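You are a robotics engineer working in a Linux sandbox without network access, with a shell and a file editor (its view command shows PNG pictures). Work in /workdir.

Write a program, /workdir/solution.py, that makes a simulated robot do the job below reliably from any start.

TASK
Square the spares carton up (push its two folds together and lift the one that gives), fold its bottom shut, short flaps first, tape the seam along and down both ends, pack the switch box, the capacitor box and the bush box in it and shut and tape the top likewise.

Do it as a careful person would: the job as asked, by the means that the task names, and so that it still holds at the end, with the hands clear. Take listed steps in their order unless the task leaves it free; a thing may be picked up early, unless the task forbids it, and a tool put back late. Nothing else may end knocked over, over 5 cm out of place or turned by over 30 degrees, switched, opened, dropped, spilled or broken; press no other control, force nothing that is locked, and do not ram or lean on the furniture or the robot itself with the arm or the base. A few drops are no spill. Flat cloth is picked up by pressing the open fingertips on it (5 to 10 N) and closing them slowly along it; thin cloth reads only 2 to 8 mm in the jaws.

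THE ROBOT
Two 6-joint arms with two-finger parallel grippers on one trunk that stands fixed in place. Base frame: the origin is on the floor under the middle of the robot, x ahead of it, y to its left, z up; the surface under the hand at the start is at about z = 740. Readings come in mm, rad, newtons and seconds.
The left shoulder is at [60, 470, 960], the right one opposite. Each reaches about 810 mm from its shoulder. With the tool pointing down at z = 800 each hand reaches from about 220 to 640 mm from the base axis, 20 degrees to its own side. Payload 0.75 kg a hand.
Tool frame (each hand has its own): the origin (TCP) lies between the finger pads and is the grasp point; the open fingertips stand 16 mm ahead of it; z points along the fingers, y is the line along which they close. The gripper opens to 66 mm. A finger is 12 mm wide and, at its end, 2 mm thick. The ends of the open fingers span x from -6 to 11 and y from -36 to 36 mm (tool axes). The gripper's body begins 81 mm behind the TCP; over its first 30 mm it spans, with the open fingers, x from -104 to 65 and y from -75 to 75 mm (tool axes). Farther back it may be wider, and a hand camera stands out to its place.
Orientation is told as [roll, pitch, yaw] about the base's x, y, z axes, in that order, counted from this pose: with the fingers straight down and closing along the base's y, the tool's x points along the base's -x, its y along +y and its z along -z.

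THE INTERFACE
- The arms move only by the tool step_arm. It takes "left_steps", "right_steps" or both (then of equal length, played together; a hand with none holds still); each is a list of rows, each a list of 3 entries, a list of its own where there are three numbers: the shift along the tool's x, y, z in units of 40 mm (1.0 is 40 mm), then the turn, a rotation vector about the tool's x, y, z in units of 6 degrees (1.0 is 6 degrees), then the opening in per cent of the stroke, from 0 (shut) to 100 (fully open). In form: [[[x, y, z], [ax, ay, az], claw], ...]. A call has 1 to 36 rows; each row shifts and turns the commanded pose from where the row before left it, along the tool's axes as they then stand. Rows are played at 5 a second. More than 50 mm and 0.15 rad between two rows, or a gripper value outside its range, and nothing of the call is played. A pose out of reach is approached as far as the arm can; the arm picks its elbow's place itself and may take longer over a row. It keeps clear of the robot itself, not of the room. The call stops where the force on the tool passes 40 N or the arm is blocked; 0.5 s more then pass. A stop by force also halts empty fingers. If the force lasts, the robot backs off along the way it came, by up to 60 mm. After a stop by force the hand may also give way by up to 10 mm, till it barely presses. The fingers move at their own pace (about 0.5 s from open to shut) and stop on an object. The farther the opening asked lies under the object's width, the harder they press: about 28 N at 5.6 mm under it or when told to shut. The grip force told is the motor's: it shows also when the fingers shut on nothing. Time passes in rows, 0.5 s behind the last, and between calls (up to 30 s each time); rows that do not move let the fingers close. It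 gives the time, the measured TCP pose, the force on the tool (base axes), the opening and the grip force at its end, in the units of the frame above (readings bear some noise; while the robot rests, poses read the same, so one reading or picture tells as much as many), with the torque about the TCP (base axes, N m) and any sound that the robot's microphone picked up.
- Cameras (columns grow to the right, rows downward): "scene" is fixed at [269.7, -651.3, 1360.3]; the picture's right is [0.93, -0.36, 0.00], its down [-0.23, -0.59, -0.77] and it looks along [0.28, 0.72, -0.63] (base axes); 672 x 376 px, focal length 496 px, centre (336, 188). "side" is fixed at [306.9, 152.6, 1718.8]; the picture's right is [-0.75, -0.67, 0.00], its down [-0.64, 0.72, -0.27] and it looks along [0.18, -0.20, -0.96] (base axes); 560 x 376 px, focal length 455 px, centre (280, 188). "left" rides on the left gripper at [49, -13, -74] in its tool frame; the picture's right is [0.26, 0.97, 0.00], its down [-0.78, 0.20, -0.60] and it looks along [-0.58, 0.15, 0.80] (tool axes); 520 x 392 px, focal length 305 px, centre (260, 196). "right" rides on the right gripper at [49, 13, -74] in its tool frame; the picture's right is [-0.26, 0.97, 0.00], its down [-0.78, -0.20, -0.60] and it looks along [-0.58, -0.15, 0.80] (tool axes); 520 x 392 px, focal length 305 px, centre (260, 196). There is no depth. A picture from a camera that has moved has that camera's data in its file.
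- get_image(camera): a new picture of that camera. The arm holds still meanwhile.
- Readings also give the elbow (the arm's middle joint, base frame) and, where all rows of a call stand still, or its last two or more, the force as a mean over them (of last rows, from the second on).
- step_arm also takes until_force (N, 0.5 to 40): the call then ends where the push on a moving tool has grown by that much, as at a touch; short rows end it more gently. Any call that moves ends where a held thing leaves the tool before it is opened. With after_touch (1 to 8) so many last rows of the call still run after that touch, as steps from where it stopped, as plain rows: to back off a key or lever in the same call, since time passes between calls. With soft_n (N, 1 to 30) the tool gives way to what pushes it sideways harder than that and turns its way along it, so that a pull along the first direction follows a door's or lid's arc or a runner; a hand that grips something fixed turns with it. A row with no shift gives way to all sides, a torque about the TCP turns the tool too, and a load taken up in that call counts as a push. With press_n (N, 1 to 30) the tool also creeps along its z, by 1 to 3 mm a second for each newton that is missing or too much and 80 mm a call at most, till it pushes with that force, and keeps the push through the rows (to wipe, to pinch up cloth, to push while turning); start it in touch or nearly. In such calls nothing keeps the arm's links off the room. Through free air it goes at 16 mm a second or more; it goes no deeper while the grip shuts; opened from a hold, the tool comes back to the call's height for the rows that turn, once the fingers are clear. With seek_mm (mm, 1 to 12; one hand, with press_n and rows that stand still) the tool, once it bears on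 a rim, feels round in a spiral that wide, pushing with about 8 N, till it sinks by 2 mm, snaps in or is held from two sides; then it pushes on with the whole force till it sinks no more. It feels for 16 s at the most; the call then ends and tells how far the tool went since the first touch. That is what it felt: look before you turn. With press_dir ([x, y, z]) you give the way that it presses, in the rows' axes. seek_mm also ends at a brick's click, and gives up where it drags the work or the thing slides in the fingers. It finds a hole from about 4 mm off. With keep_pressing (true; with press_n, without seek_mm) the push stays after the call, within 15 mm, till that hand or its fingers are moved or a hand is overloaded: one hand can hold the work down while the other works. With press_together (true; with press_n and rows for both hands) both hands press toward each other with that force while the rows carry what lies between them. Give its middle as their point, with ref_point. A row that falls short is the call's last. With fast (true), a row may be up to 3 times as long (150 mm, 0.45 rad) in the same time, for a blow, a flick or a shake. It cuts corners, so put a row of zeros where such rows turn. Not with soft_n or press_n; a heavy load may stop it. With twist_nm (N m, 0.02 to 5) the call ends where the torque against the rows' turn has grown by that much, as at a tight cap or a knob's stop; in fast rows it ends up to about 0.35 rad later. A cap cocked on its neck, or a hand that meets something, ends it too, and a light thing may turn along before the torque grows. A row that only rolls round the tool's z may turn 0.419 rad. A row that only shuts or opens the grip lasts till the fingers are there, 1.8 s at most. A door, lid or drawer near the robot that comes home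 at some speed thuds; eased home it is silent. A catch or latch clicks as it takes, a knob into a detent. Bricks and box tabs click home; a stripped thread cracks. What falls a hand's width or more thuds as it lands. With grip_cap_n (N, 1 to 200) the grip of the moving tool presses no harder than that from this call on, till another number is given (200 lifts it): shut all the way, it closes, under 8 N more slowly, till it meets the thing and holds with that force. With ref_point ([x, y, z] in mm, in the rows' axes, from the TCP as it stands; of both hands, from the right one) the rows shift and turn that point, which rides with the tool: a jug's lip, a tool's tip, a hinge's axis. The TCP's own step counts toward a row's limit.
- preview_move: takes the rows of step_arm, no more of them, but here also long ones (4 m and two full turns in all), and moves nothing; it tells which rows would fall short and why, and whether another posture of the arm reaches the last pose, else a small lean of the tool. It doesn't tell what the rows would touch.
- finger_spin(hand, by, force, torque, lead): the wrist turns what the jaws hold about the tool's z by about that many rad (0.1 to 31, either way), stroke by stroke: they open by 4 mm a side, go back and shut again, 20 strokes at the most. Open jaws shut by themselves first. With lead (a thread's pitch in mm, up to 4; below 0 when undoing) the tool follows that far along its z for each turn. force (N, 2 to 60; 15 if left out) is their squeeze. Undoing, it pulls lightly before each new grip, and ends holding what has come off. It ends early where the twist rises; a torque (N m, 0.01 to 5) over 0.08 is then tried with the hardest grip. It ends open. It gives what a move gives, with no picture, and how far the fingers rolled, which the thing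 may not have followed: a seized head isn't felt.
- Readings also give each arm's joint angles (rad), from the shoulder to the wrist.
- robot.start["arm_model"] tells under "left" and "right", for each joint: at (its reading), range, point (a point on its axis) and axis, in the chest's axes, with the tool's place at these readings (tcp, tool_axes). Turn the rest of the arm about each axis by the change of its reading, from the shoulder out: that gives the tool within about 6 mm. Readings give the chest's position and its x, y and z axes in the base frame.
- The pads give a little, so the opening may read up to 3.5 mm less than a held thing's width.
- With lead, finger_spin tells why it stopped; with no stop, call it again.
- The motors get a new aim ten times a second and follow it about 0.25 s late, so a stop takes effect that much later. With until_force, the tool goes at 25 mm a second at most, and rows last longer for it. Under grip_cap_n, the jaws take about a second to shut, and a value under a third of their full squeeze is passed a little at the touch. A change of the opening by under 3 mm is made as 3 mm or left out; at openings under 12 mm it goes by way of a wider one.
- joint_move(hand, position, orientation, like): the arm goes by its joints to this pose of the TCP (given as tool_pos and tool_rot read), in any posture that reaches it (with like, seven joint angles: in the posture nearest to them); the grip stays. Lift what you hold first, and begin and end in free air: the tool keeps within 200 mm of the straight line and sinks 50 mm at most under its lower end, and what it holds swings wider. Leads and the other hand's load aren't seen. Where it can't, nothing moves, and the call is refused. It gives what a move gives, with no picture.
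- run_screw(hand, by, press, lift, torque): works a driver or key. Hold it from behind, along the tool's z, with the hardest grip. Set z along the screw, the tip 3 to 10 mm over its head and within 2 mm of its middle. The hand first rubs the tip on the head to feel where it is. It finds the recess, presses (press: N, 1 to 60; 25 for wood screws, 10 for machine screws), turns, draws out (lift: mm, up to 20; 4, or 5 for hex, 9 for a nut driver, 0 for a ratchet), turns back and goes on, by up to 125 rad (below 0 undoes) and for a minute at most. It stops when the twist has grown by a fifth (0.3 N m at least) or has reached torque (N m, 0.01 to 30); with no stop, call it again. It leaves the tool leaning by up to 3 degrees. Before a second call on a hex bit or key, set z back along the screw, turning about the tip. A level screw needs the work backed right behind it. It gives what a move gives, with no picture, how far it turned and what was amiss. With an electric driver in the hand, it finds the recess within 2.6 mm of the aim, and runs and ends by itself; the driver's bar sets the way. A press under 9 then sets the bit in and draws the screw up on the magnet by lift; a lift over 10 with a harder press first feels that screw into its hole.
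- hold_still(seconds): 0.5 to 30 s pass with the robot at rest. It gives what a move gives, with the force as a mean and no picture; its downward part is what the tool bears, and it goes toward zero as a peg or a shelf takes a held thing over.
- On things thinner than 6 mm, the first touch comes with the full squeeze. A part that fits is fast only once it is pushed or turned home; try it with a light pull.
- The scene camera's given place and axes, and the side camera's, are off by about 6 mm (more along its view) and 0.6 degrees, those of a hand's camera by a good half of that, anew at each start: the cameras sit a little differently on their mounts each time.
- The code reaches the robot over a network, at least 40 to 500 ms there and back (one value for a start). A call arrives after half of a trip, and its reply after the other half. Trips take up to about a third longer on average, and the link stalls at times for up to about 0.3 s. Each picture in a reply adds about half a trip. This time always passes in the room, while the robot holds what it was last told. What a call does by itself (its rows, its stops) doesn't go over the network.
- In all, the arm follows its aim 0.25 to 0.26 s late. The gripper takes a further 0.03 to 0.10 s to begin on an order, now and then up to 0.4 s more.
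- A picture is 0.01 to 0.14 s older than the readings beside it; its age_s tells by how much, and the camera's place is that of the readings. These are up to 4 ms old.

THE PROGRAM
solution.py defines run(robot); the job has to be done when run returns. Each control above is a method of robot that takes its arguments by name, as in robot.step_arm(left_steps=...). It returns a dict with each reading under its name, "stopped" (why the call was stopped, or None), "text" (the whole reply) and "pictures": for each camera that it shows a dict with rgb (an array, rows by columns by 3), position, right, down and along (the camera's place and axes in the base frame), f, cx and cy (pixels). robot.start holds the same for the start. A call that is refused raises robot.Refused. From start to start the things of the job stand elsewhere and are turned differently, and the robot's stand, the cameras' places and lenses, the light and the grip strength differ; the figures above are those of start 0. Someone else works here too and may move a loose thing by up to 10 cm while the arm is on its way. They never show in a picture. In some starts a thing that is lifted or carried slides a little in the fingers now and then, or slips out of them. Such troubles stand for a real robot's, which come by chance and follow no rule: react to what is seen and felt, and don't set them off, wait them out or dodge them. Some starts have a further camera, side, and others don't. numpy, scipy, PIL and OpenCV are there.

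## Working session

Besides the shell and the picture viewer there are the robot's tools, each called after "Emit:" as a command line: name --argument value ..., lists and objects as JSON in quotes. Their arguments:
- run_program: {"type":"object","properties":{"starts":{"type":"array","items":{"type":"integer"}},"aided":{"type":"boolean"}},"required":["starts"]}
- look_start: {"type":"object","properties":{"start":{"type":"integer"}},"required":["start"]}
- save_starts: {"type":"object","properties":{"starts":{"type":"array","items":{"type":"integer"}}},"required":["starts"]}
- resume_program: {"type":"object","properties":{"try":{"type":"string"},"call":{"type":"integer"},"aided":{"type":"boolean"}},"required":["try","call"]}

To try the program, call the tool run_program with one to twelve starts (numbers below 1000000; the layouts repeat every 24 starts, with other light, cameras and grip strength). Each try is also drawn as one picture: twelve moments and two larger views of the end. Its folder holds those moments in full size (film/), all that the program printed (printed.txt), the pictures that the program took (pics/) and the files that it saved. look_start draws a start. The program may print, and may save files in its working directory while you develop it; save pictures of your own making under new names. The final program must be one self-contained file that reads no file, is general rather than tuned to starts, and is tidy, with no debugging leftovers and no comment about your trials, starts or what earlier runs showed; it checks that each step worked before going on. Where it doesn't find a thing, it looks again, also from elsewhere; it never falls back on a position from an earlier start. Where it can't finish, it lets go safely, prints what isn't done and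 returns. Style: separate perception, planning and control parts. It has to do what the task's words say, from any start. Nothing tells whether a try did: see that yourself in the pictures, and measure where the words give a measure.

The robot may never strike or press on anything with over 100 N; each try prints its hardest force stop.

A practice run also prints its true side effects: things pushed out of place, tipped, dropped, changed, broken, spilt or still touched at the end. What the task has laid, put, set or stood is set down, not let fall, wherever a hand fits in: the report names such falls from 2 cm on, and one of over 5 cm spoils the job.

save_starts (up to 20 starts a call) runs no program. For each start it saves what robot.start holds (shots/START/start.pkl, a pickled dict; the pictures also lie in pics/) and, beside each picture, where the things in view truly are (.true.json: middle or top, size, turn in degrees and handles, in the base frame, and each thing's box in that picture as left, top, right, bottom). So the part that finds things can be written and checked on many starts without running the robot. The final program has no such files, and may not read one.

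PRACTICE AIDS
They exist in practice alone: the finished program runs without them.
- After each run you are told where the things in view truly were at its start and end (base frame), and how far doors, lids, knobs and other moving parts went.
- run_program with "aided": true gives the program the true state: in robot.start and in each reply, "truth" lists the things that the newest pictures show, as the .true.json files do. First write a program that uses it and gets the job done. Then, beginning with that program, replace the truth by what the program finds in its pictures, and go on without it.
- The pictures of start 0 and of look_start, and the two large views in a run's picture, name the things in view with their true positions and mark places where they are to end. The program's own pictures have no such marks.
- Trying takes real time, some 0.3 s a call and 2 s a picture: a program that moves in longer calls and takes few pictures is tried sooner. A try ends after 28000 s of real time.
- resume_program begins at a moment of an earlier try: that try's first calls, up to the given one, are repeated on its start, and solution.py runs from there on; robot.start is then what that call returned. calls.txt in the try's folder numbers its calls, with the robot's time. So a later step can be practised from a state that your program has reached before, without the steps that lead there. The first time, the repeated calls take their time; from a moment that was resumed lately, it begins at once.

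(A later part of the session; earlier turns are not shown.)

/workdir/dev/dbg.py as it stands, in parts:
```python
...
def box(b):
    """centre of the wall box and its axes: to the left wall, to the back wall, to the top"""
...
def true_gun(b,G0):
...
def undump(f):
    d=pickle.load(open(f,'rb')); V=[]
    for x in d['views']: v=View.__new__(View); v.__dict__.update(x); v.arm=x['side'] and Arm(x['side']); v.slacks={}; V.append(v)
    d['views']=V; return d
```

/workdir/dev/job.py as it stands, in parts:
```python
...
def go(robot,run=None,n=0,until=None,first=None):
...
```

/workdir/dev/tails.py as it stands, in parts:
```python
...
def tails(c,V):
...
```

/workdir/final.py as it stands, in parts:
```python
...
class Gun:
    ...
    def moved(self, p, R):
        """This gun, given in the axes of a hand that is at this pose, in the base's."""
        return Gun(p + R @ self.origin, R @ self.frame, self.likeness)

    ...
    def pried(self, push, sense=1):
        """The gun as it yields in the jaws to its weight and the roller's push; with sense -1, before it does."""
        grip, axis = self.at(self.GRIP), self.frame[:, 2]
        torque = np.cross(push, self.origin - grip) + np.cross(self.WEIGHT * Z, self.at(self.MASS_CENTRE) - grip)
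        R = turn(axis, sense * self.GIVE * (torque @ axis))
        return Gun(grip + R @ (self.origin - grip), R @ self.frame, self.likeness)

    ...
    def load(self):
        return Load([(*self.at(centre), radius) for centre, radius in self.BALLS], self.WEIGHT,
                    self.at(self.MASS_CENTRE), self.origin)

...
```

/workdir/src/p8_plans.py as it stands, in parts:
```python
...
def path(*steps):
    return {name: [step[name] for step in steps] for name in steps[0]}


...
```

View /tmp/m.png

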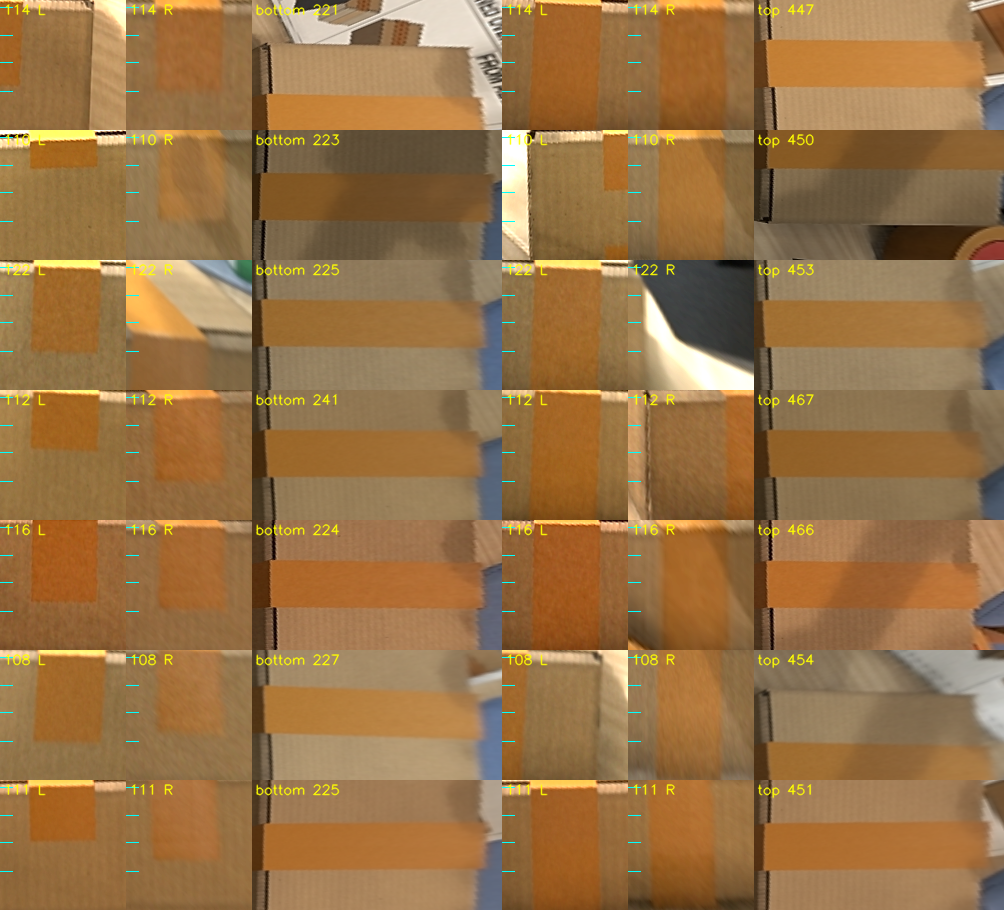

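```bash
cd /workdir; cat > solution.py <<'E'
import sys; sys.path.insert(0,'/workdir/dev')
from job import *
def run(robot): go(robot,until=lambda name,S: S.taped)
E
grep -n "def rolling" -A32 src/p8_plans.py; grep -n "def beside_seam" -A12 src/p8_plans.py; grep -n "def pried" -A16 src/p6_things.py
```

```text
198:def rolling(carton, held, along, height, lean, forward=0, up=0):
199-    """The roller on the seam's line, with the handle leaning ahead by that angle."""
200-    x, y = -carton.u * sin(lean) - Z * cos(lean), -carton.u * cos(lean) + Z * sin(lean)
201-    gun = Gun(carton.top + along * carton.u + height * Z, np.column_stack([x, y, np.cross(x, y)]))
202-    push = forward * carton.u + up * Z
203-    return holding(held, gun.pried(push, -1), 0, push)
204-
205-
206-def above_box(box, height, gap, aside=-12):
207-    """The left jaws across a box, off its middle so that the camera keeps clear of the carton's flap."""
208-    R = axes(-Z, x=turn(Z, wrap(box.yaw + 115, 180) - 115) @ X)
209-    return Goal(box.top + (height - 3) * Z + aside * R[:, 0], R, gap)
210-
211-
212-def jaw_gap(box, boxes):
213-    """The widest opening with which the fingers pass between a box and its neighbours."""
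214-    def passes(gap):
215-        p, R = above_box(box, 0, gap)[:2]
216-        tips = p + R @ FINGERTIP + np.outer((1, -1), R[:, 1]) * (gap / 2 + 2)
217-        return all(distance_to(other.block(), tips).min() > 1 for other in boxes if other is not box)
218-
219-    least = box.kind.size[1] + 8
220-    return next(filter(passes, np.arange(FULL_GAP, least, -2)), least)
221-
222-
223-def in_carton(carton, kind, height, gap=None):
224-    """The left hand with a box at its place in the carton, leaning away from the end wall."""
225-    along, roll = ((0, 4), (56, -10), (-54, 14))[BOXES.index(kind)]
226-    p = carton.floor + along * carton.u - 14 * carton.v + (kind.size[2] + height) * Z
227-    return Goal(p + carton.u * roll * max(height - 30, 0) / 70, axes(-Z - carton.u * tan(roll), x=-carton.v), gap)
152:def beside_seam(carton, out, height, force=0, forward=1):
153-    """Both left fingertips on the far flap, out of the tape gun's way."""
154-    return at_tip(carton.top + 22 * carton.u + (54 + out) * carton.v + height * Z, attitude(carton, 28, 40, -122), 40,
155-                  force * (0.15 * carton.v - Z) + forward * carton.u)
156-
157-
158-def gun_in_hand(slope):
159-    """The gun in the axes of a hand that grips its handle with the fingers at that slope to it."""
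160-    return Gun(np.zeros(3), np.eye(3)).within(Gun.GRIP, axes(vec(cos(slope), 0, -sin(slope)), y=-Y))
161-
162-
163-def holding(held, gun, gap=0, push=np.zeros(3)):
164-    """The hand's goal that brings the held gun to the given place."""
88:    def pried(self, push, sense=1):
89-        """The gun as it yields in the jaws to its weight and the roller's push; with sense -1, before it does."""
90-        grip, axis = self.at(self.GRIP), self.frame[:, 2]
91-        torque = np.cross(push, self.origin - grip) + np.cross(self.WEIGHT * Z, self.at(self.MASS_CENTRE) - grip)
92-        R = turn(axis, sense * self.GIVE * (torque @ axis))
93-        return Gun(grip + R @ (self.origin - grip), R @ self.frame, self.likeness)
94-
95-    def handy(self, back=0):
96-        """The lying gun drawn back by that much, but pointing ahead and not too near the robot to be lifted."""
97-        (x, y, z), frame = self.at(self.GRIP - back * X), turn(Z, np.clip(self.yaw, -12, 12))
98-        return Gun(vec(max(x, 372), y, z) - frame @ self.GRIP, frame)
99-
100-    def offset(self, other):
101-        """How far its grip is from the other's, with a degree of turn counted as a millimetre."""
102-        return np.linalg.norm(self.at(self.GRIP) - other.at(self.GRIP)) + angle_between(self.frame, other.frame)
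103-
104-    def block(self):
```

Emit:
run_program --starts '[110,111,112]' --aided true

```text
start 110: the program ran to its end; ended at 430 s after 200 calls; force stops 0; side effects: none; picture: runs/086_start110/film.png
truly, at the start (base frame, mm): switch box middle [542.0, 263.0, 762.0], turned -109.0 degrees; spares carton inside top [382.0, 24.0, 818.0], turned -104.0 degrees; capacitor box middle [385.0, 328.0, 761.0], turned -116.0 degrees; bush box middle [463.0, 295.0, 759.0], turned -113.0 degrees; spares carton back bottom flap middle [303.0, -111.0, 751.0], turned to 0.0 degrees (shut 90.0, open 0.0); spares carton back wall middle [387.0, -132.0, 751.0], turned to 178.0 degrees (shut 90.0, open 0.0); spares carton front bottom flap middle [339.0, 35.0, 742.0], turned to 0.0 degrees (shut 90.0, open 0.0); spares carton right bottom flap middle [298.0, -146.0, 744.0], turned to -0.0 degrees (shut 90.0, open 0.0); spares carton right wall middle [378.0, -166.0, 744.0], turned to 2.0 degrees (shut 90.0, open 0.0); spares carton left bottom flap middle [352.0, 68.0, 748.0], turned to 0.0 degrees (shut 90.0, open 0.0); spares carton left wall middle [432.0, 48.0, 748.0], turned to 2.0 degrees (shut 90.0, open 0.0); spares carton back top flap middle [470.0, -153.0, 751.0], turned to 0.0 degrees (shut 90.0, open 0.0); spares carton right top flap middle [458.0, -186.0, 744.0], turned to -0.0 degrees (shut 90.0, open 0.0); spares carton front top flap middle [507.0, -7.0, 742.0], turned to 0.0 degrees (shut 90.0, open 0.0); spares carton left top flap middle [512.0, 28.0, 748.0], turned to 0.0 degrees (shut 90.0, open 0.0); spares tray middle [463.0, 295.0, 746.0], turned -113.0 degrees
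truly, at the end (base frame, mm): spares carton middle [336.0, -170.0, 864.0], turned -35.0 degrees; switch box middle [542.0, 263.0, 762.0], turned -109.0 degrees; spares carton inside top [380.0, -107.0, 906.0], turned -35.0 degrees; capacitor box middle [385.0, 328.0, 761.0], turned -116.0 degrees; bush box middle [463.0, 295.0, 759.0], turned -113.0 degrees; spares carton right bottom flap middle [440.0, -149.0, 908.0], turned to 90.0 degrees (shut 90.0, open 0.0); spares carton front bottom flap middle [358.0, -138.0, 912.0], turned to 90.0 degrees (shut 90.0, open 0.0); spares carton right wall middle [472.0, -171.0, 864.0], turned to 89.8 degrees (shut 90.0, open 0.0); spares carton left bottom flap middle [320.0, -65.0, 908.0], turned to 90.0 degrees (shut 90.0, open 0.0); spares carton left wall middle [288.0, -43.0, 864.0], turned to 89.8 degrees (shut 90.0, open 0.0); spares carton back bottom flap middle [402.0, -75.0, 912.0], turned to 90.3 degrees (shut 90.0, open 0.0); red tape gun middle [438.0, -351.0, 769.0], turned 0.0 degrees; spares carton back wall middle [424.0, -44.0, 864.0], turned to 90.2 degrees (shut 90.0, open 0.0); spares carton right top flap middle [471.0, -171.0, 782.0], turned to 0.0 degrees (shut 90.0, open 0.0); spares carton left top flap middle [288.0, -43.0, 782.0], turned to 0.0 degrees (shut 90.0, open 0.0); spares carton front top flap middle [336.0, -169.0, 778.0], turned to 1.2 degrees (shut 90.0, open 0.0)
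truly, parts that move: spares carton back bottom flap turns from 90 (shut) to 0 (open) degrees: 0 at the start, 0 to 90.3 on the way, 90.3 at the end; spares carton back wall turns from 90 (shut) to 0 (open) degrees: 178 at the start, 45 to 178 on the way, 90.2 at the end; spares carton front bottom flap turns from 90 (shut) to 0 (open) degrees: 0 at the start, 0 to 90.3 on the way, 90 at the end; spares carton right bottom flap turns from 90 (shut) to 0 (open) degrees: -0 at the start, -1.6 to 133.5 on the way, 90 at the end; spares carton right wall turns from 90 (shut) to 0 (open) degrees: 2 at the start, 2 to 135 on the way, 89.8 at the end; spares carton left bottom flap turns from 90 (shut) to 0 (open) degrees: 0 at the start, -0.5 to 134.1 on the way, 90 at the end; spares carton left wall turns from 90 (shut) to 0 (open) degrees: 2 at the start, 2 to 135 on the way, 89.8 at the end; spares carton back top flap turns from 90 (shut) to 0 (open) degrees: 0 at the start, -1.1 to 2 on the way, -0.3 at the end

start 111: the program ran to its end; ended at 460 s after 198 calls; force stops 0; side effects: none; picture: runs/086_start111/film.png
truly, at the start (base frame, mm): spares carton middle [413.0, 21.0, 742.0], turned -98.0 degrees; switch box middle [585.0, 260.0, 762.0], turned -97.0 degrees; spares carton inside top [371.0, 26.0, 818.0], turned -98.0 degrees; capacitor box middle [418.0, 289.0, 761.0], turned -103.0 degrees; bush box middle [501.0, 274.0, 759.0], turned -100.0 degrees; spares tray middle [501.0, 274.0, 746.0], turned -100.0 degrees; spares carton left bottom flap middle [336.0, 67.0, 748.0], turned to 0.0 degrees (shut 90.0, open 0.0); spares carton left wall middle [418.0, 55.0, 748.0], turned to 2.0 degrees (shut 90.0, open 0.0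); spares carton back bottom flap middle [306.0, -116.0, 751.0], turned to 0.0 degrees (shut 90.0, open 0.0); spares carton front bottom flap middle [327.0, 33.0, 742.0], turned to 0.0 degrees (shut 90.0, open 0.0); spares carton back wall middle [391.0, -128.0, 751.0], turned to 178.0 degrees (shut 90.0, open 0.0); spares carton left top flap middle [499.0, 44.0, 748.0], turned to 0.0 degrees (shut 90.0, open 0.0); spares carton front top flap middle [498.0, 8.0, 742.0], turned to 0.0 degrees (shut 90.0, open 0.0); spares carton back top flap middle [477.0, -140.0, 751.0], turned to 0.0 degrees (shut 90.0, open 0.0)
truly, at the end (base frame, mm): spares carton middle [343.0, -171.0, 864.0], turned -34.0 degrees; switch box middle [585.0, 260.0, 762.0], turned -97.0 degrees; spares carton inside top [386.0, -107.0, 906.0], turned -34.0 degrees; capacitor box middle [418.0, 289.0, 761.0], turned -103.0 degrees; bush box middle [501.0, 274.0, 759.0], turned -100.0 degrees; spares carton left bottom flap middle [325.0, -66.0, 908.0], turned to 90.0 degrees (shut 90.0, open 0.0); spares carton left wall middle [293.0, -44.0, 864.0], turned to 89.8 degrees (shut 90.0, open 0.0); spares carton right bottom flap middle [447.0, -148.0, 908.0], turned to 90.0 degrees (shut 90.0, open 0.0); spares carton right wall middle [479.0, -169.0, 864.0], turned to 89.8 degrees (shut 90.0, open 0.0); spares carton front bottom flap middle [364.0, -139.0, 912.0], turned to 90.2 degrees (shut 90.0, open 0.0); red tape gun middle [431.0, -354.0, 769.0], turned -6.0 degrees; spares carton back bottom flap middle [408.0, -75.0, 912.0], turned to 90.3 degrees (shut 90.0, open 0.0); spares carton left top flap middle [293.0, -44.0, 782.0], turned to -0.0 degrees (shut 90.0, open 0.0); spares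 carton right top flap middle [479.0, -170.0, 782.0], turned to 0.1 degrees (shut 90.0, open 0.0); spares carton back wall middle [429.0, -43.0, 864.0], turned to 90.2 degrees (shut 90.0, open 0.0); spares carton front top flap middle [344.0, -170.0, 778.0], turned to 1.1 degrees (shut 90.0, open 0.0)
truly, parts that move: spares carton left bottom flap turns from 90 (shut) to 0 (open) degrees: 0 at the start, -0.8 to 134.3 on the way, 90 at the end; spares carton left wall turns from 90 (shut) to 0 (open) degrees: 2 at the start, 2 to 135 on the way, 89.8 at the end; spares carton back bottom flap turns from 90 (shut) to 0 (open) degrees: 0 at the start, -1.5 to 90.3 on the way, 90.3 at the end; spares carton front bottom flap turns from 90 (shut) to 0 (open) degrees: 0 at the start, -1.5 to 90.3 on the way, 90.2 at the end; spares carton back wall turns from 90 (shut) to 0 (open) degrees: 178 at the start, 45 to 178 on the way, 90.2 at the end; spares carton left top flap turns from 90 (shut) to 0 (open) degrees: 0 at the start, 0 to 0 on the way, -0 at the end; spares carton front top flap turns from 90 (shut) to 0 (open) degrees: 0 at the start, -0.7 to 1.6 on the way, 1.1 at the end; spares carton back top flap turns from 90 (shut) to 0 (open) degrees: 0 at the start, -2.3 to 2.6 on the way, -0.7 at the end

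start 112: the program ran to its end; ended at 543 s after 248 calls; force stops 0; side effects: none; picture: runs/086_start112/film.png
truly, at the start (base frame, mm): spares carton middle [495.0, 0.0, 742.0], turned -96.0 degrees; switch box middle [520.0, 256.0, 762.0], turned -84.0 degrees; spares carton inside top [454.0, 5.0, 818.0], turned -96.0 degrees; capacitor box middle [350.0, 247.0, 761.0], turned -91.0 degrees; bush box middle [435.0, 252.0, 759.0], turned -87.0 degrees; spares tray middle [435.0, 252.0, 746.0], turned -87.0 degrees; spares carton back bottom flap middle [393.0, -139.0, 751.0], turned to 0.0 degrees (shut 90.0, open 0.0); spares carton front bottom flap middle [410.0, 10.0, 742.0], turned to 0.0 degrees (shut 90.0, open 0.0); spares carton back wall middle [479.0, -149.0, 751.0], turned to 178.0 degrees (shut 90.0, open 0.0); spares carton left bottom flap middle [417.0, 44.0, 748.0], turned to 0.0 degrees (shut 90.0, open 0.0); spares carton left wall middle [499.0, 35.0, 748.0], turned to 2.0 degrees (shut 90.0, open 0.0); spares carton back top flap middle [565.0, -158.0, 751.0], turned to 0.0 degrees (shut 90.0, open 0.0); spares carton front top flap middle [581.0, -9.0, 742.0], turned to 0.0 degrees (shut 90.0, open 0.0); spares carton left top flap middle [581.0, 26.0, 748.0], turned to 0.0 degrees (shut 90.0, open 0.0); red tape gun middle [469.0, -337.0, 769.0], turned -2.0 degrees
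truly, at the end (base frame, mm): spares carton middle [346.0, -172.0, 864.0], turned -34.0 degrees; switch box middle [520.0, 256.0, 762.0], turned -84.0 degrees; spares carton inside top [389.0, -108.0, 906.0], turned -34.0 degrees; capacitor box middle [350.0, 247.0, 761.0], turned -91.0 degrees; bush box middle [435.0, 252.0, 759.0], turned -87.0 degrees; spares carton left bottom flap middle [328.0, -67.0, 908.0], turned to 90.0 degrees (shut 90.0, open 0.0); spares carton left wall middle [297.0, -45.0, 864.0], turned to 89.8 degrees (shut 90.0, open 0.0); spares carton right bottom flap middle [450.0, -150.0, 908.0], turned to 90.0 degrees (shut 90.0, open 0.0); spares carton right wall middle [482.0, -171.0, 864.0], turned to 89.8 degrees (shut 90.0, open 0.0); spares carton front bottom flap middle [367.0, -140.0, 912.0], turned to 90.2 degrees (shut 90.0, open 0.0); red tape gun middle [464.0, -335.0, 771.0], turned -2.0 degrees; spares carton back bottom flap middle [411.0, -76.0, 912.0], turned to 90.3 degrees (shut 90.0, open 0.0); spares carton left top flap middle [297.0, -45.0, 782.0], turned to 0.0 degrees (shut 90.0, open 0.0); spares carton right top flap middle [482.0, -171.0, 782.0], turned to 0.0 degrees (shut 90.0, open 0.0); spares carton back wall middle [433.0, -45.0, 864.0], turned to 90.2 degrees (shut 90.0, open 0.0); spares carton front top flap middle [346.0, -171.0, 778.0], turned to 0.9 degrees (shut 90.0, open 0.0)
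truly, parts that move: spares carton back bottom flap turns from 90 (shut) to 0 (open) degrees: 0 at the start, 0 to 90.3 on the way, 90.3 at the end; spares carton front bottom flap turns from 90 (shut) to 0 (open) degrees: 0 at the start, 0 to 90.3 on the way, 90.2 at the end; spares carton back wall turns from 90 (shut) to 0 (open) degrees: 178 at the start, 45 to 178 on the way, 90.2 at the end; spares carton left bottom flap turns from 90 (shut) to 0 (open) degrees: 0 at the start, 0 to 134.7 on the way, 90 at the end; spares carton left wall turns from 90 (shut) to 0 (open) degrees: 2 at the start, 2 to 135 on the way, 89.8 at the end; spares carton back top flap turns from 90 (shut) to 0 (open) degrees: 0 at the start, -1.2 to 2.3 on the way, -0 at the end; spares carton front top flap turns from 90 (shut) to 0 (open) degrees: 0 at the start, -0.9 to 1.6 on the way, 0.9 at the end; spares carton left top flap turns from 90 (shut) to 0 (open) degrees: 0 at the start, 0 to 0 on the way, 0 at the end
```

```bash
cd /workdir; for s in 110 111 112; do echo == $s; grep -v '^#' runs/086_start$s/log.txt | sed -n '/tape the seam/,$p' | cut -c1-150 | tail -12; done; grep '^#' runs/086_start110/log.txt | tail -26 | cut -c1-260; cat dev/tails.py | head -30
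```

```text
== 110
   SOUND heard: rip
   SOUND heard: rip
   SOUND heard: rip
   SOUND heard: rip, rip
   SOUND heard: rip, rip, rip
   SOUND heard: rip
   SOUND heard: rip
   SOUND heard: rip
   SOUND heard: snap
SEE [388 -107] yaw 55.2 up sh 90.0 [90 90 90 90]  TAPED L0.21 err [0 1 0 0] [0 0 0 0]
STEP turn the carton to face the robot from call 200 t429
CPU 100 MB 303
== 111
   SOUND heard: rip
   SOUND heard: rip
   SOUND heard: rip, rip
   SOUND heard: rip
   SOUND heard: rip, rip
   SOUND heard: rip
   SOUND heard: rip
   SOUND heard: rip
   SOUND heard: snap
SEE [385 -109] yaw 55.8 up sh 89.7 [90 90 90 90]  TAPED L0.26 err [0 -1 0 0] [0 0 0 0]
STEP turn the carton to face the robot from call 198 t458
CPU 93 MB 301
== 112
   SOUND heard: rip
   SOUND heard: rip
   SOUND heard: rip
   SOUND heard: rip, rip, rip
   SOUND heard: rip, rip
   SOUND heard: rip
   SOUND heard: rip
   SOUND heard: rip
   SOUND heard: snap
SEE [385 -109] yaw 55.6 up sh 89.2 [90 90 90 90]  TAPED L0.23 err [-1 -2 0 -1] [0 0 0 0]
STEP turn the carton to face the robot from call 248 t542
CPU 132 MB 300
#171 358s |r [525 -181 1043] e[-1 5 -2] F[0 -4 -5] o24 || [389 -107 864] y55 w[0 0 -100] a90 B[90 90 90 90] T[1 0 0 -]
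#172 360s |r [521 -183 1078] e[-2 7 -4] F[5 -2 -8] o24 || [389 -107 864] y55 w[0 0 -100] a90 B[90 90 90 90] T[1 0 0 -]
#173 363s |r [502 -178 1119] e[2 -1 -6] F[5 1 -2] o22 || [389 -107 864] y55 w[0 0 -100] a90 B[90 90 90 90] T[1 0 0 -]
#174 364s |r [500 -171 1113] e[-1 1 -2] F[0 -1 2] o22 || [389 -107 864] y55 w[0 0 -100] a90 B[90 90 90 90] T[1 0 0 -]
#175 368s |r [410 -106 1114] e[1 1 -4] F[4 2 2] o22 || [389 -107 864] y55 w[0 0 -100] a90 B[90 90 90 90] T[1 0 0 -]
#176 371s |l [242 -5 1006] e[2 0 1] F[2 -5 0] || [389 -107 864] y55 w[0 0 -100] a90 B[90 90 90 90] T[0 1 0 -]
#177 376s |l [457 44 979] e[-1 1 1] F[-4 3 -1] || [389 -107 864] y55 w[0 0 -100] a90 B[90 90 90 90] T[- 1 0 0]
#178 381s |r [247 4 1088] e[0 -1 -3] F[1 -4 0] o22 || [389 -107 864] y55 w[0 0 -100] a90 B[90 90 90 90] T[- 1 0 0]
#179 384s |l [398 -38 924] e[-2 1 -1] F[-2 4 15] || [388 -108 864] y55 w[0 0 -100] a90 B[90 90 90 90] T[2 -1 0 -]
#180 387s |r [188 43 1054] e[-3 -2 -14] F[1 -5 -5] o22 || [388 -108 864] y55 w[0 0 -100] a90 B[90 90 90 90] T[2 -1 0 -]
#181 390s |r [172 63 1034] e[1 -1 -3] F[1 2 -3] o22 || [388 -108 864] y55 w[0 0 -100] a90 B[90 90 90 90] T[2 -1 0 -]
#182 391s |l [399 -37 923] e[-2 2 -2] F[-2 3 17] || [388 -109 864] y55 w[0 0 -100] a90 B[90 90 90 90] T[2 -1 0 -]
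#183 393s |r [185 52 1037] e[2 1 -2] F[-4 2 -4] o24 || [389 -109 864] y55 w[0 0 -100] a90 B[90 90 90 90] T[2 -1 0 -]
#184 396s |r [185 48 987] e[5 0 -2] F[-5 3 -2] o25 || [389 -109 864] y55 w[0 0 -100] a90 B[90 90 90 90] T[2 -1 0 -]
#185 397s |r [187 45 1000] e[4 1 -6] F[-5 6 -6] o25 || [389 -109 864] y55 w[0 0 -100] a90 B[90 90 90 90] T[2 -1 0 -]
#186 400s |r [230 16 1041] e[3 1 -2] F[-3 7 -3] o25 || [389 -110 864] y55 w[0 0 -100] a90 B[90 90 90 90] T[2 -1 0 -]
#187 402s |r [250 0 1057] e[1 1 -4] F[-2 8 -3] o25 || [389 -110 864] y55 w[0 0 -100] a90 B[90 90 90 90] T[2 -1 0 -]
#188 407s |r [281 -26 1233] e[0 -3 -2] F[-1 -3 -6] o23 || [389 -110 864] y55 w[0 0 -100] a90 B[90 90 90 90] T[2 -1 0 -]
#189 409s |l [458 43 993] e[0 0 0] F[0 0 -1] || [388 -108 864] y55 w[0 0 -100] a90 B[90 90 90 90] T[- -0 0 0]
#190 412s |r [425 -118 1209] e[3 -2 -3] F[-3 -3 -8] o23 || [388 -108 864] y55 w[0 0 -100] a90 B[90 90 90 90] T[- -0 0 0]
#191 419s |r [392 -369 850] e[1 2 -6] F[1 1 -3] o23 || [388 -108 864] y55 w[0 0 -100] a90 B[90 90 90 90] T[1 -0 - 0]
#192 420s |r [392 -367 791] e[1 3 -5] F[-3 0 -2] o23 || [388 -108 864] y55 w[0 0 -100] a90 B[90 90 90 90] T[1 -0 - 0]
#193 422s |r [395 -368 759] e[4 3 -2] F[-2 -1 -1] o22 || [388 -108 864] y55 w[0 0 -100] a90 B[90 90 90 90] T[1 -0 - 0]
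#194 423s |r [395 -367 758] e[4 4 -3] F[0 1 2] || [388 -108 864] y55 w[0 0 -100] a90 B[90 90 90 90] T[1 -0 - 0]
#195 425s |r [395 -370 808] e[4 1 -3] F[2 0 -3] || [388 -108 864] y55 w[0 0 -100] a90 B[90 90 90 90] T[1 -0 - 0]
#196 429s |l [151 24 1071] e[1 2 0] F[0 -4 2] |r [444 -283 1086] e[2 1 -2] F[-4 0 -3] || [388 -108 864] y55 w[0 0 -100] a90 B[90 90 90 90] T[1 - 0 0]
"""tails.py run...: tape tail lengths in every look at a sealed carton"""
import sys; sys.path.insert(0,'/workdir/dev')
import os; os.chdir('/tmp')
from job import *
import builtins
P=builtins.print
def tails(c,V):
    out=[]
    for side in (-1,1):
        s=''
        for depth in range(10,96,10):
            spot=c.top+side*113*c.u-(depth-5*(depth%20==0)+ 5*(depth%20==0)-5)*Z; pts=spot+np.outer((-14,-8,8,14,-44,-36,36,44),c.v); C=[]
            for v in V:
                if unit(v.place-spot)@(side*c.u)>0.2 and v.shows(pts).all():
                    x,y=np.round(v.project(pts)).astype(int).T; r,_,b=cv2.blur(v.rgb,(3,3))[y,x].T+8.0; C.append(np.median(np.log(r/b)[:4])-np.median(np.log(r/b)[4:]))
            s+=(' ?' if not C else f' {max(C)*100:2.0f}') if os.environ.get('NUM') else '?' if not C else '#' if max(C)>0.1 else '.'
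        out.append(s)
    return out
if __name__=='__main__':
  for run in sys.argv[1:]:
    for f in sorted(glob.glob(f'/workdir/runs/{run}/obs/*_look.pkl')):
        n=int(f.split('/')[-1][:3]); c=pickle.load(open(f'/workdir/runs/{run}/st/{n}.pkl','rb'))['keep']['job']['carton']
        if c and c.sealed: P(run,n,*tails(c,undump(f)['views']))
```

```bash
cd /workdir/dev; python3 tails.py 086_start110 086_start111 086_start112; NUM=1 python3 tails.py 086_start110; cd ..; for s in 110 111 112; do echo == $s; grep -n '' runs/086_start$s/log.txt | tail -26 | head -13 | cut -c1-110| sed 's/^[0-9]*://'; done; grep GRIP runs/086*/log.txt; cat dev/tr.py
```

```text
086_start110 200 ######... #######..
086_start111 198 ######... ####.....
086_start112 248 #######.. #####....
086_start110 200  31 28 28 32 29 26  2 -1 -2  57 55 51 51 52 51 26  3  0
== 110
#178 381s |r [247 4 1088] e[0 -1 -3] F[1 -4 0] o22 || [389 -107 864] y55 w[0 0 -100] a90 B[90 90 90 90] T[
#179 384s |l [398 -38 924] e[-2 1 -1] F[-2 4 15] || [388 -108 864] y55 w[0 0 -100] a90 B[90 90 90 90] T[2 
   SOUND heard: rip
#180 387s |r [188 43 1054] e[-3 -2 -14] F[1 -5 -5] o22 || [388 -108 864] y55 w[0 0 -100] a90 B[90 90 90 90
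#181 390s |r [172 63 1034] e[1 -1 -3] F[1 2 -3] o22 || [388 -108 864] y55 w[0 0 -100] a90 B[90 90 90 90] T
#182 391s |l [399 -37 923] e[-2 2 -2] F[-2 3 17] || [388 -109 864] y55 w[0 0 -100] a90 B[90 90 90 90] T[2 
   SOUND heard: rip
#183 393s |r [185 52 1037] e[2 1 -2] F[-4 2 -4] o24 || [389 -109 864] y55 w[0 0 -100] a90 B[90 90 90 90] T
   SOUND heard: rip
#184 396s |r [185 48 987] e[5 0 -2] F[-5 3 -2] o25 || [389 -109 864] y55 w[0 0 -100] a90 B[90 90 90 90] T[
#185 397s |r [187 45 1000] e[4 1 -6] F[-5 6 -6] o25 || [389 -109 864] y55 w[0 0 -100] a90 B[90 90 90 90] T
   SOUND heard: snap
#186 400s |r [230 16 1041] e[3 1 -2] F[-3 7 -3] o25 || [389 -110 864] y55 w[0 0 -100] a90 B[90 90 90 90] T
== 111
#176 406s |r [241 3 1090] e[-3 -1 -3] F[0 -3 2] o22 || [384 -108 864] y55 w[0 0 -100] a90 B[90 90 90 90] T
#177 409s |l [393 -37 923] e[-5 1 -2] F[-4 7 18] || [384 -109 864] y55 w[0 0 -100] a90 B[90 90 90 90] T[- 
   SOUND heard: rip
#178 413s |r [182 45 1054] e[-8 1 -14] F[1 -5 -5] o22 || [384 -109 864] y55 w[0 0 -100] a90 B[90 90 90 90]
#179 416s |r [168 64 1037] e[-1 0 0] F[0 0 -2] o22 || [384 -109 864] y55 w[0 0 -100] a90 B[90 90 90 90] T[
#180 417s |l [393 -37 924] e[-5 1 -1] F[-2 4 19] || [383 -110 864] y55 w[0 0 -100] a90 B[90 90 90 90] T[- 
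   SOUND heard: rip
#181 419s |r [184 51 1039] e[4 0 0] F[-4 2 -3] o24 || [384 -111 864] y55 w[0 0 -100] a90 B[90 90 90 90] T[
   SOUND heard: rip
#182 422s |r [185 47 987] e[7 -1 -2] F[-4 4 -2] o25 || [384 -111 864] y55 w[0 0 -100] a90 B[90 90 90 90] T
#183 424s |r [188 44 998] e[6 0 -9] F[-4 5 -7] o25 || [384 -111 864] y55 w[0 0 -100] a90 B[90 90 90 90] T[
   SOUND heard: snap
#184 427s |r [232 14 1042] e[7 -1 -3] F[-2 7 -4] o25 || [384 -111 864] y55 w[0 0 -100] a90 B[90 90 90 90] 
== 112
#226 492s |r [238 5 1091] e[-3 0 -3] F[1 -4 1] o22 || [386 -108 864] y56 w[0 0 -100] a90 B[90 90 90 90] T[
#227 495s |l [395 -41 924] e[-3 -1 -1] F[-5 6 17] || [385 -109 864] y56 w[0 0 -100] a90 B[90 90 90 90] T[-
   SOUND heard: rip
#228 498s |r [182 41 1056] e[-4 -3 -14] F[2 -6 -5] o22 || [385 -110 864] y56 w[0 0 -100] a90 B[90 90 90 90
#229 501s |r [164 63 1037] e[-1 0 -1] F[0 2 -2] o22 || [385 -110 864] y56 w[0 0 -100] a90 B[90 90 90 90] T
#230 502s |l [395 -41 924] e[-4 -1 -1] F[-1 2 17] || [385 -110 864] y55 w[0 0 -100] a90 B[90 90 90 90] T[-
   SOUND heard: rip
#231 504s |r [182 49 1041] e[6 0 0] F[-4 2 -2] o24 || [385 -110 864] y56 w[0 0 -100] a90 B[90 90 90 90] T[
   SOUND heard: rip
#232 507s |r [182 44 987] e[8 -3 -3] F[-2 3 -2] o25 || [385 -110 864] y56 w[0 0 -100] a90 B[90 90 90 90] T
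#233 509s |r [186 44 1000] e[8 -1 -8] F[-3 2 -7] o25 || [385 -110 864] y56 w[0 0 -100] a90 B[90 90 90 90] 
   SOUND heard: snap
#234 512s |r [229 12 1045] e[7 -2 -2] F[-2 6 -4] o25 || [385 -110 864] y56 w[0 0 -100] a90 B[90 90 90 90] 
runs/086_start110/log.txt:GRIP [-1 -3 0] [1 1 0] 0.27
runs/086_start111/log.txt:GRIP [0 -2 -1] [-1 2 -1] 0.25
runs/086_start112/log.txt:GRIP [4 0 -2] [1 1 0] 0.32
"""true roller track: tr.py run from to"""
import sys; sys.path.insert(0,'/workdir/dev')
import os; os.chdir('/tmp')
from job import *
import builtins
P=builtins.print
run=sys.argv[1]; prev=None
for n in range(int(sys.argv[2]),int(sys.argv[3])+1):
    d=pickle.load(open(f'/workdir/runs/{run}/st/{n}.pkl','rb')); J=d['keep']['job']; r=d['r']
    if not J['held'] or r['t']==prev: continue
    prev=r['t']; h=d['hands']['right']; c=J['carton']; held=J['held']
    A=np.column_stack([c.u,c.v,Z]); g=held.moved(h['p'],h['R']); gp=g.pried(h['push'])
    arm=Arm(-1); want=held.moved(*arm.pose(h['q'])).pried(h['push'])
    lean=lambda G: np.degrees(np.arctan2(-G[:,0]@c.u,-G[2,0]))
    s=f"#{n} want{I((want.origin-c.top)@A)} l{lean(want.frame):.0f} push{I(h['push']@A)} model{I((gp.origin-c.top)@A)} l{lean(gp.frame):.0f} F{I(h['force']@A)}"
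    class B: fresh={t['name'].replace('spares carton ','') for t in r.get('truth') or []}; truth=d['truth']
    t=true_gun(B,gp.frame); bx=box(B); top=bx[0]+48*Z if bx else c.top
    if t: s+=f"  TRUE{I((t[0]-top)@A)} l{lean(t[1]):.0f}"
    if bx: s+=f" box{I((top-c.top)@A)}"
    m=re.search(r'heard: ([^\n]*)',r.get('text',''))
    P(s,m.group(1) if m else '')
```

```bash
cd /workdir/dev; python3 tr.py 086_start110 180 187; python3 tr.py 086_start111 178 185; python3 tr.py 086_start112 228 235; cd ..; grep -n "" runs/084_start110/calls.txt | sed -n 170,200p | cut -d: -f2 | tr '\n' ';'; echo; sed -n 20,100p src/p6_things.py
```

```text
170 362.2 s step_arm;171 364.4 s step_arm;172 367.6 s step_arm;173 368.8 s step_arm;174 372.5 s step_arm;175 375.9 s step_arm;176 380.8 s step_arm;177 385.9 s step_arm;178 388.5 s step_arm;179 391.7 s step_arm;180 394.8 s step_arm;181 395.8 s step_arm;182 397.6 s step_arm;183 400.2 s step_arm;184 401.9 s step_arm;185 404.9 s step_arm;186 406.9 s step_arm;187 411.3 s step_arm;188 414.0 s step_arm;189 416.2 s step_arm;190 423.6 s step_arm;191 425.0 s step_arm;192 427.0 s step_arm;193 428.2 s step_arm;194 429.4 s step_arm;195 434.3 s step_arm;196 434.4 s get_image;197 434.5 s get_image;198 434.7 s get_image;199 434.8 s get_image;200 441.8 s step_arm;
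    def tray_under(cls, boxes):
        places = np.array([box.top[:2] for box in boxes])
        row = np.linalg.svd(places - places.mean(axis=0))[2][0]
        return cls(TRAY, vec(*places.mean(axis=0), TABLE + TRAY.size[2]), bearing(row))

    def block(self):
        return Block(self.top - self.kind.size[2] / 2 * Z, turn(Z, self.yaw), vec(*self.kind.size) / 2 + 3)

    def edges(self, eye):
        sides = (turn(Z, self.yaw) * self.kind.size * (1, 1, -1)).T
        corner, faces, (long, short) = self.top - (sides[0] + sides[1]) / 2, [], sides[:2] * self.LABEL_SHARES
        segments = [(self.top + (sense * b - a) / 2, a) for a, b in ((long, short), (short, long)) for sense in (1, -1)]
        for run, a, b in (np.roll(sides, i, axis=0) for i in range(3)):
            segments += [(corner + start, run) for start in (0, a, b, a + b)]
            faces += [(corner + start, a, b) for start in (0, run)]
        points, tangents = outline(np.array(segments), 5)
        return points, tangents, unhidden(points, eye, np.array(faces))

    @classmethod
    def find(cls, kind, views, around, reach):
        """The box of that kind that stands at the level of `around`, within reach of it."""
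        def silhouette(view):
            mask = np.uint8(view.coloured(kind.hues, kind.saturation))
            mask = cv2.morphologyEx(mask, cv2.MORPH_CLOSE, np.ones((3, 3)))
            for contour in cv2.findContours(mask, cv2.RETR_EXTERNAL, cv2.CHAIN_APPROX_SIMPLE)[0]:
                cv2.fillConvexPoly(mask, cv2.convexHull(contour), 1)
            return mask

        def made(values):
            return cls(kind, values[:3], values[3])

        (length, width, height), (x, y) = kind.size, grid(66, 48)
        marks = (np.abs(x) < length / 2 + 3) & (np.abs(y) < width / 2 + 3)
        place, _, alike = best_match(views, silhouette, marks, around + height / 2 * Z, reach, range(0, 180, 15), 3)
        rough = placings([cls(kind, place + height / 2 * Z, yaw) for yaw in range(0, 180, 8)], views, 24, 2.5, 3)
        boxes = [fitted(made, np.r_[box.top + shift, box.yaw], (8, 8, 1.5, 10), views, (3, 2, 2))
                 for box, shift in rough]
        box = max(boxes, key=lambda found: merit(found, views, 1.5))
        box.likeness = min(likeness(box, views), alike / 2)
        return box


class Gun:
    """The tape gun. Its origin is the roller's middle; x runs from the handle to it, z along it, y to the blade."""

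    ROLL, HANDLE = vec(-105, 60, 0), vec(-233, 33.5, 0)
    GRIP, MASS_CENTRE = vec(-187, 33.5, -8), vec(-115, 40, 0)
    LYING_HEIGHT, WEIGHT, GIVE = TABLE + 29, 3.8, 0.0053
    BALLS = ((ROLL, 60), (vec(-20, 10, 0), 38), (vec(-60, 15, 0), 35), (vec(-235, 33, 0), 24), (vec(-280, 33, 0), 24))

    def __init__(self, origin, frame, likeness=1.0):
        self.origin, self.frame, self.likeness = origin, frame, likeness

    @property
    def yaw(self):
        return bearing(self.frame[:, 0])

    def at(self, points):
        return self.origin + points @ self.frame.T

    def moved(self, p, R):
        """This gun, given in the axes of a hand that is at this pose, in the base's."""
        return Gun(p + R @ self.origin, R @ self.frame, self.likeness)

    def within(self, p, R):
        """This gun in the axes of a hand that is at this pose."""
        return Gun(R.T @ (self.origin - p), R.T @ self.frame, self.likeness)

    def pried(self, push, sense=1):
        """The gun as it yields in the jaws to its weight and the roller's push; with sense -1, before it does."""
        grip, axis = self.at(self.GRIP), self.frame[:, 2]
        torque = np.cross(push, self.origin - grip) + np.cross(self.WEIGHT * Z, self.at(self.MASS_CENTRE) - grip)
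        R = turn(axis, sense * self.GIVE * (torque @ axis))
        return Gun(grip + R @ (self.origin - grip), R @ self.frame, self.likeness)

    def handy(self, back=0):
        """The lying gun drawn back by that much, but pointing ahead and not too near the robot to be lifted."""
        (x, y, z), frame = self.at(self.GRIP - back * X), turn(Z, np.clip(self.yaw, -12, 12))
        return Gun(vec(max(x, 372), y, z) - frame @ self.GRIP, frame)

    def offset(self, other):Traceback (most recent call last):
  File "/workdir/dev/tr.py", line 17, in <module>
    t=true_gun(B,gp.frame); bx=box(B); top=bx[0]+48*Z if bx else c.top
  File "/workdir/dev/dbg.py", line 106, in true_gun
    G=from_rotvec(least_squares(f,np.zeros(3)+1e-3).x)@G0
                  ^^^^^^^^^^^^^
NameError: name 'least_squares' is not defined
Traceback (most recent call last):
  File "/workdir/dev/tr.py", line 17, in <module>
    t=true_gun(B,gp.frame); bx=box(B); top=bx[0]+48*Z if bx else c.top
  File "/workdir/dev/dbg.py", line 106, in true_gun
    G=from_rotvec(least_squares(f,np.zeros(3)+1e-3).x)@G0
                  ^^^^^^^^^^^^^
NameError: name 'least_squares' is not defined
Traceback (most recent call last):
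  File "/workdir/dev/tr.py", line 17, in <module>
    t=true_gun(B,gp.frame); bx=box(B); top=bx[0]+48*Z if bx else c.top
  File "/workdir/dev/dbg.py", line 106, in true_gun
    G=from_rotvec(least_squares(f,np.zeros(3)+1e-3).x)@G0
                  ^^^^^^^^^^^^^
NameError: name 'least_squares' is not defined
```

```bash
cd /workdir/dev; sed -i '1,/^import/s/^import/from scipy.optimize import least_squares\nimport/' dbg.py; head -5 dbg.py | cut -c1-120; python3 tr.py 086_start110 180 187; python3 tr.py 086_start111 178 185; python3 tr.py 086_start112 228 235
```

```text
"""development wrapper: loads src/p*.py, logs, keeps the truth and the state for resuming"""
from scipy.optimize import least_squares
import glob,os,pickle,builtins,time,sys,re,traceback
for _f in sorted(glob.glob('/workdir/src/p*.py')): exec(compile(open(_f).read(),_f,'exec'),globals())
Kind.__new__.__defaults__=(0.4,)
#180 want[118 0 18] l54 push[1 0 -6] model[124 -6 0] l52 F[-3 -4 -5]  TRUE[127 -9 -3] l48 box[-1 -1 0] rip
#181 want[143 4 -10] l55 push[0 0 0] model[142 5 -14] l55 F[0 2 -3]  TRUE[133 2 -7] l55 box[-1 -1 0] 
#182 want[143 4 -10] l55 push[0 0 0] model[142 6 -15] l55 F[1 1 -3]  TRUE[133 1 -7] l56 box[-1 -1 0] 
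#183 want[125 0 -7] l55 push[-7 0 0] model[125 6 -11] l55 F[4 0 -4]  TRUE[128 -5 -13] l51 box[-2 -1 0] rip
#184 want[125 -4 -57] l56 push[-7 0 -1] model[121 1 -60] l55 F[5 0 -2]  TRUE[127 -11 -65] l51 box[-2 -1 0] rip
#185 want[125 -4 -44] l53 push[-7 0 0] model[123 -1 -51] l53 F[8 2 -6]  TRUE[127 -13 -53] l50 box[-2 -1 0] 
#186 want[129 -4 -43] l33 push[-4 0 0] model[125 1 -45] l34 F[6 4 -3]  TRUE[135 -12 -48] l29 box[-3 -1 0] snap
#187 want[131 -5 -35] l24 push[-4 0 0] model[128 0 -39] l25 F[7 5 -3]  TRUE[140 -12 -40] l20 box[-3 -1 0] 
#178 want[116 0 19] l54 push[1 0 -6] model[126 -5 2] l52 F[-3 -4 -5]  TRUE[131 -9 -4] l49 box[0 -3 0] rip
#179 want[141 4 -9] l55 push[0 0 0] model[143 6 -11] l54 F[0 0 -2]  TRUE[137 4 -6] l56 box[0 -3 0] 
#180 want[141 4 -9] l55 push[0 0 0] model[143 6 -11] l54 F[0 1 -2]  TRUE[136 4 -6] l56 box[0 -4 0] 
#181 want[123 0 -6] l55 push[-7 0 0] model[121 5 -7] l55 F[5 -1 -3]  TRUE[129 -10 -15] l52 box[-1 -4 0] rip
#182 want[123 -4 -56] l56 push[-7 0 -1] model[117 1 -58] l55 F[5 1 -2]  TRUE[129 -16 -69] l50 box[-1 -4 0] rip
#183 want[123 -4 -43] l53 push[-7 0 0] model[116 0 -51] l54 F[6 2 -7]  TRUE[128 -18 -60] l50 box[-1 -4 0] 
#184 want[127 -4 -42] l33 push[-4 0 0] model[118 0 -44] l34 F[6 4 -4]  TRUE[138 -17 -51] l28 box[-1 -5 1] snap
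#185 want[129 -4 -34] l24 push[-4 0 0] model[123 2 -36] l25 F[6 4 -4]  TRUE[143 -14 -41] l19 box[-1 -5 0] 
#228 want[116 1 18] l54 push[1 0 -6] model[121 -6 1] l52 F[-5 -4 -5]  TRUE[130 -11 -5] l49 box[-1 -1 0] rip
#229 want[141 5 -10] l55 push[0 0 0] model[142 7 -12] l55 F[1 1 -2]  TRUE[139 0 -8] l56 box[-1 -1 0] 
#230 want[141 5 -10] l55 push[0 0 0] model[142 7 -12] l55 F[1 1 -3]  TRUE[137 1 -7] l56 box[-1 -1 0] 
#231 want[123 0 -7] l55 push[-7 0 0] model[119 5 -7] l55 F[4 0 -2]  TRUE[128 -9 -16] l51 box[-1 -1 0] rip
#232 want[123 -3 -57] l56 push[-7 0 -1] model[115 -1 -59] l56 F[4 1 -2]  TRUE[129 -19 -70] l50 box[-1 -1 0] rip
#233 want[123 -2 -44] l53 push[-7 0 0] model[115 0 -50] l54 F[3 0 -7]  TRUE[128 -18 -60] l50 box[-1 -1 0] 
#234 want[127 -3 -43] l33 push[-5 0 0] model[118 1 -43] l34 F[5 4 -4]  TRUE[136 -17 -50] l28 box[-1 -1 0] snap
#235 want[129 -3 -35] l24 push[-5 0 0] model[121 1 -37] l25 F[5 4 -3]  TRUE[142 -16 -41] l19 box[-1 -1 0] 
```

```bash
cd /workdir/dev; python3 tr.py 086_start111 160 177 | cut -c1-130; cat > /tmp/b.py <<'E'
import sys; sys.path.insert(0,'/workdir/dev')
import os; os.chdir('/tmp')
from job import *
from tails import tails
import builtins
P=builtins.print
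for run in sorted(os.path.basename(p) for p in glob.glob('/workdir/runs/081_start*')+glob.glob('/workdir/runs/078_start*')+glob.glob('/workdir/runs/086_start*')):
  prev=None; out=[]
  for n in sorted(int(os.path.basename(f)[:-4]) for f in glob.glob(f'/workdir/runs/{run}/st/*.pkl')):
    if n<150: continue
    d=pickle.load(open(f'/workdir/runs/{run}/st/{n}.pkl','rb')); J=d['keep'].get('job'); r=d['r']
    if not J: continue
    f=glob.glob(f'/workdir/runs/{run}/obs/{n:03d}_look.pkl')
    if out and f and J['carton'].sealed: P(run[2:].replace('_start','/'),'T' if J['carton'].closed else 'B',' '.join(out),tails(J['carton'],undump(f[0])['views'])[1]); out=[]
    if not J['held'] or r.get('t')==prev or 't' not in r: continue
    prev=r['t']; h=d['hands']['right']; c=J['carton']; held=J['held']
    A=np.column_stack([c.u,c.v,Z]); gp=held.moved(h['p'],h['R']).pried(h['push']); pu=h['push']@A
    if pu[0]>-6: continue
    class B: fresh={t['name'].replace('spares carton ','') for t in r.get('truth') or []}; truth=d['truth']
    t=true_gun(B,gp.frame); bx=box(B); top=bx[0]+48*Z if bx else c.top
    if t: T=(t[0]-top)@A; out.append('[%d %d %d|%d]'%(*np.round(T),round((gp.origin-c.top)@c.v)))
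E
timeout 500 python3 /tmp/b.py
```

```text
#160 want[-322 -165 -9] l103 push[0 0 0] model[-319 -160 -16] l103 F[-1 3 -7]  TRUE[-319 -163 -12] l102 box[0 -1 0] 
#162 want[-322 -165 -9] l103 push[0 0 0] model[-319 -161 -16] l103 F[0 2 -8]  TRUE[-318 -162 -12] l102 box[0 -2 0] 
#163 want[-180 0 20] l-0 push[0 0 0] model[-178 0 16] l-0 F[4 -5 -7]  TRUE[-178 3 19] l-0 box[0 -2 0] 
#164 want[-160 0 -56] l-0 push[0 0 0] model[-159 0 -64] l-1 F[-3 5 -4]  TRUE[-158 4 -61] l-1 box[0 -2 0] 
#169 want[-126 0 -52] l0 push[6 0 0] model[-123 6 -55] l-0 F[-2 -3 -6]  TRUE[-126 6 -54] l1 box[0 -2 0] 
#170 want[-126 -4 -14] l0 push[6 0 1] model[-118 2 -19] l-1 F[-6 1 -7]  TRUE[-127 -7 -19] l2 box[0 -2 0] rip
#171 want[-100 -5 28] l-0 push[0 0 0] model[-100 -4 21] l-0 F[-3 6 -2]  TRUE[-103 -6 20] l1 box[0 -2 0] rip
#172 want[-98 -2 19] l0 push[1 0 -6] model[-95 -1 14] l-0 F[-2 2 1]  TRUE[-99 -10 14] l1 box[0 -2 0] rip
#173 want[-1 -1 19] l5 push[1 0 -6] model[2 1 14] l4 F[-2 5 2]  TRUE[0 -3 14] l5 box[0 -3 0] rip, rip
#174 want[-1 -1 19] l5 push[1 0 -6] model[2 1 14] l4 F[-1 4 2]  TRUE[2 -3 15] l5 box[0 -2 0] 
#175 want[-1 -1 19] l5 push[1 0 -6] model[2 0 14] l4 F[-2 2 0]  TRUE[0 -5 14] l5 box[0 -2 0] rip
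#176 want[80 -2 19] l42 push[1 0 -6] model[81 -3 16] l42 F[-2 -3 2]  TRUE[84 -9 14] l40 box[0 -2 0] rip, rip
#177 want[80 -2 19] l42 push[1 0 -6] model[81 -4 16] l42 F[-3 -3 1]  TRUE[84 -9 14] l40 box[0 -3 0] 
8/0 B [126 7 -12|3] [125 6 -51|1] ######...
8/0 T [126 4 -14|4] [127 -1 -56|0] #########
8/2 B [125 3 -9|4] [126 2 -49|2] ######...
8/22 B [127 2 -12|5] [127 -5 -52|0] ######...
8/22 T [126 1 -21|4] [126 -4 -61|-1] #########
8/3 B [129 -10 -14|6] [128 -20 -58|0] ####.....
8/3 T [127 -5 -18|4] [128 -9 -59|1] #########
8/31 B [127 1 -12|3] [127 -2 -51|2] ######...
8/31 T [125 -2 -12|5] [126 -9 -54|-1] #########
8/35 B [126 0 -7|6] [128 -6 -52|0] ######...
8/35 T [126 3 -11|6] [126 -4 -53|-1] #########
8/5 B [125 1 -9|3] [126 -1 -50|1] ######...
8/5 B [127 -1 -11|4] [127 -3 -51|2] ######...
8/5 T [126 -4 -12|3] [125 -6 -52|1] #########
8/8 B [125 5 -8|5] [125 2 -49|1] ########.
8/8 T [127 5 -16|5] [125 -1 -54|0] #########
1/10 B [125 1 -15|5] [127 -4 -59|0] #######..
1/10 T [125 3 -15|4] [125 0 -57|-1] #########
1/12 B [125 4 -6|7] [126 -1 -50|1] ######...
1/12 B [127 5 -8|5] [127 0 -48|2] ######...
1/12 T [126 1 -15|4] [126 -2 -53|1] #########
1/13 B [125 5 -9|5] [126 -1 -48|-1] ######...
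1/13 T [126 4 -13|6] [126 0 -55|0] #########
1/14 B [125 6 -7|5] [126 1 -48|1] ######...
1/14 T [126 2 -12|6] [126 -6 -55|-2] #########
1/15 B [127 -1 -9|8] [129 -13 -53|2] #######..
1/15 T [126 3 -17|5] [125 0 -55|2] #########
1/17 B [129 -10 -14|7] [130 -17 -56|2] ####.....
1/17 T [128 -10 -17|6] [128 -17 -58|1] ####..###
1/4 B [125 -1 -14|2] [127 -4 -57|-1] #######..
1/4 T [126 1 -13|4] [125 -3 -55|1] #########
6/110 B [128 -5 -13|6] [127 -11 -65|1] [127 -13 -53|-1] #######..
6/111 B [129 -10 -15|5] [129 -16 -69|1] [128 -18 -60|0] ####.....
6/112 B [128 -9 -16|5] [129 -19 -70|-1] [128 -18 -60|0] #####....
```

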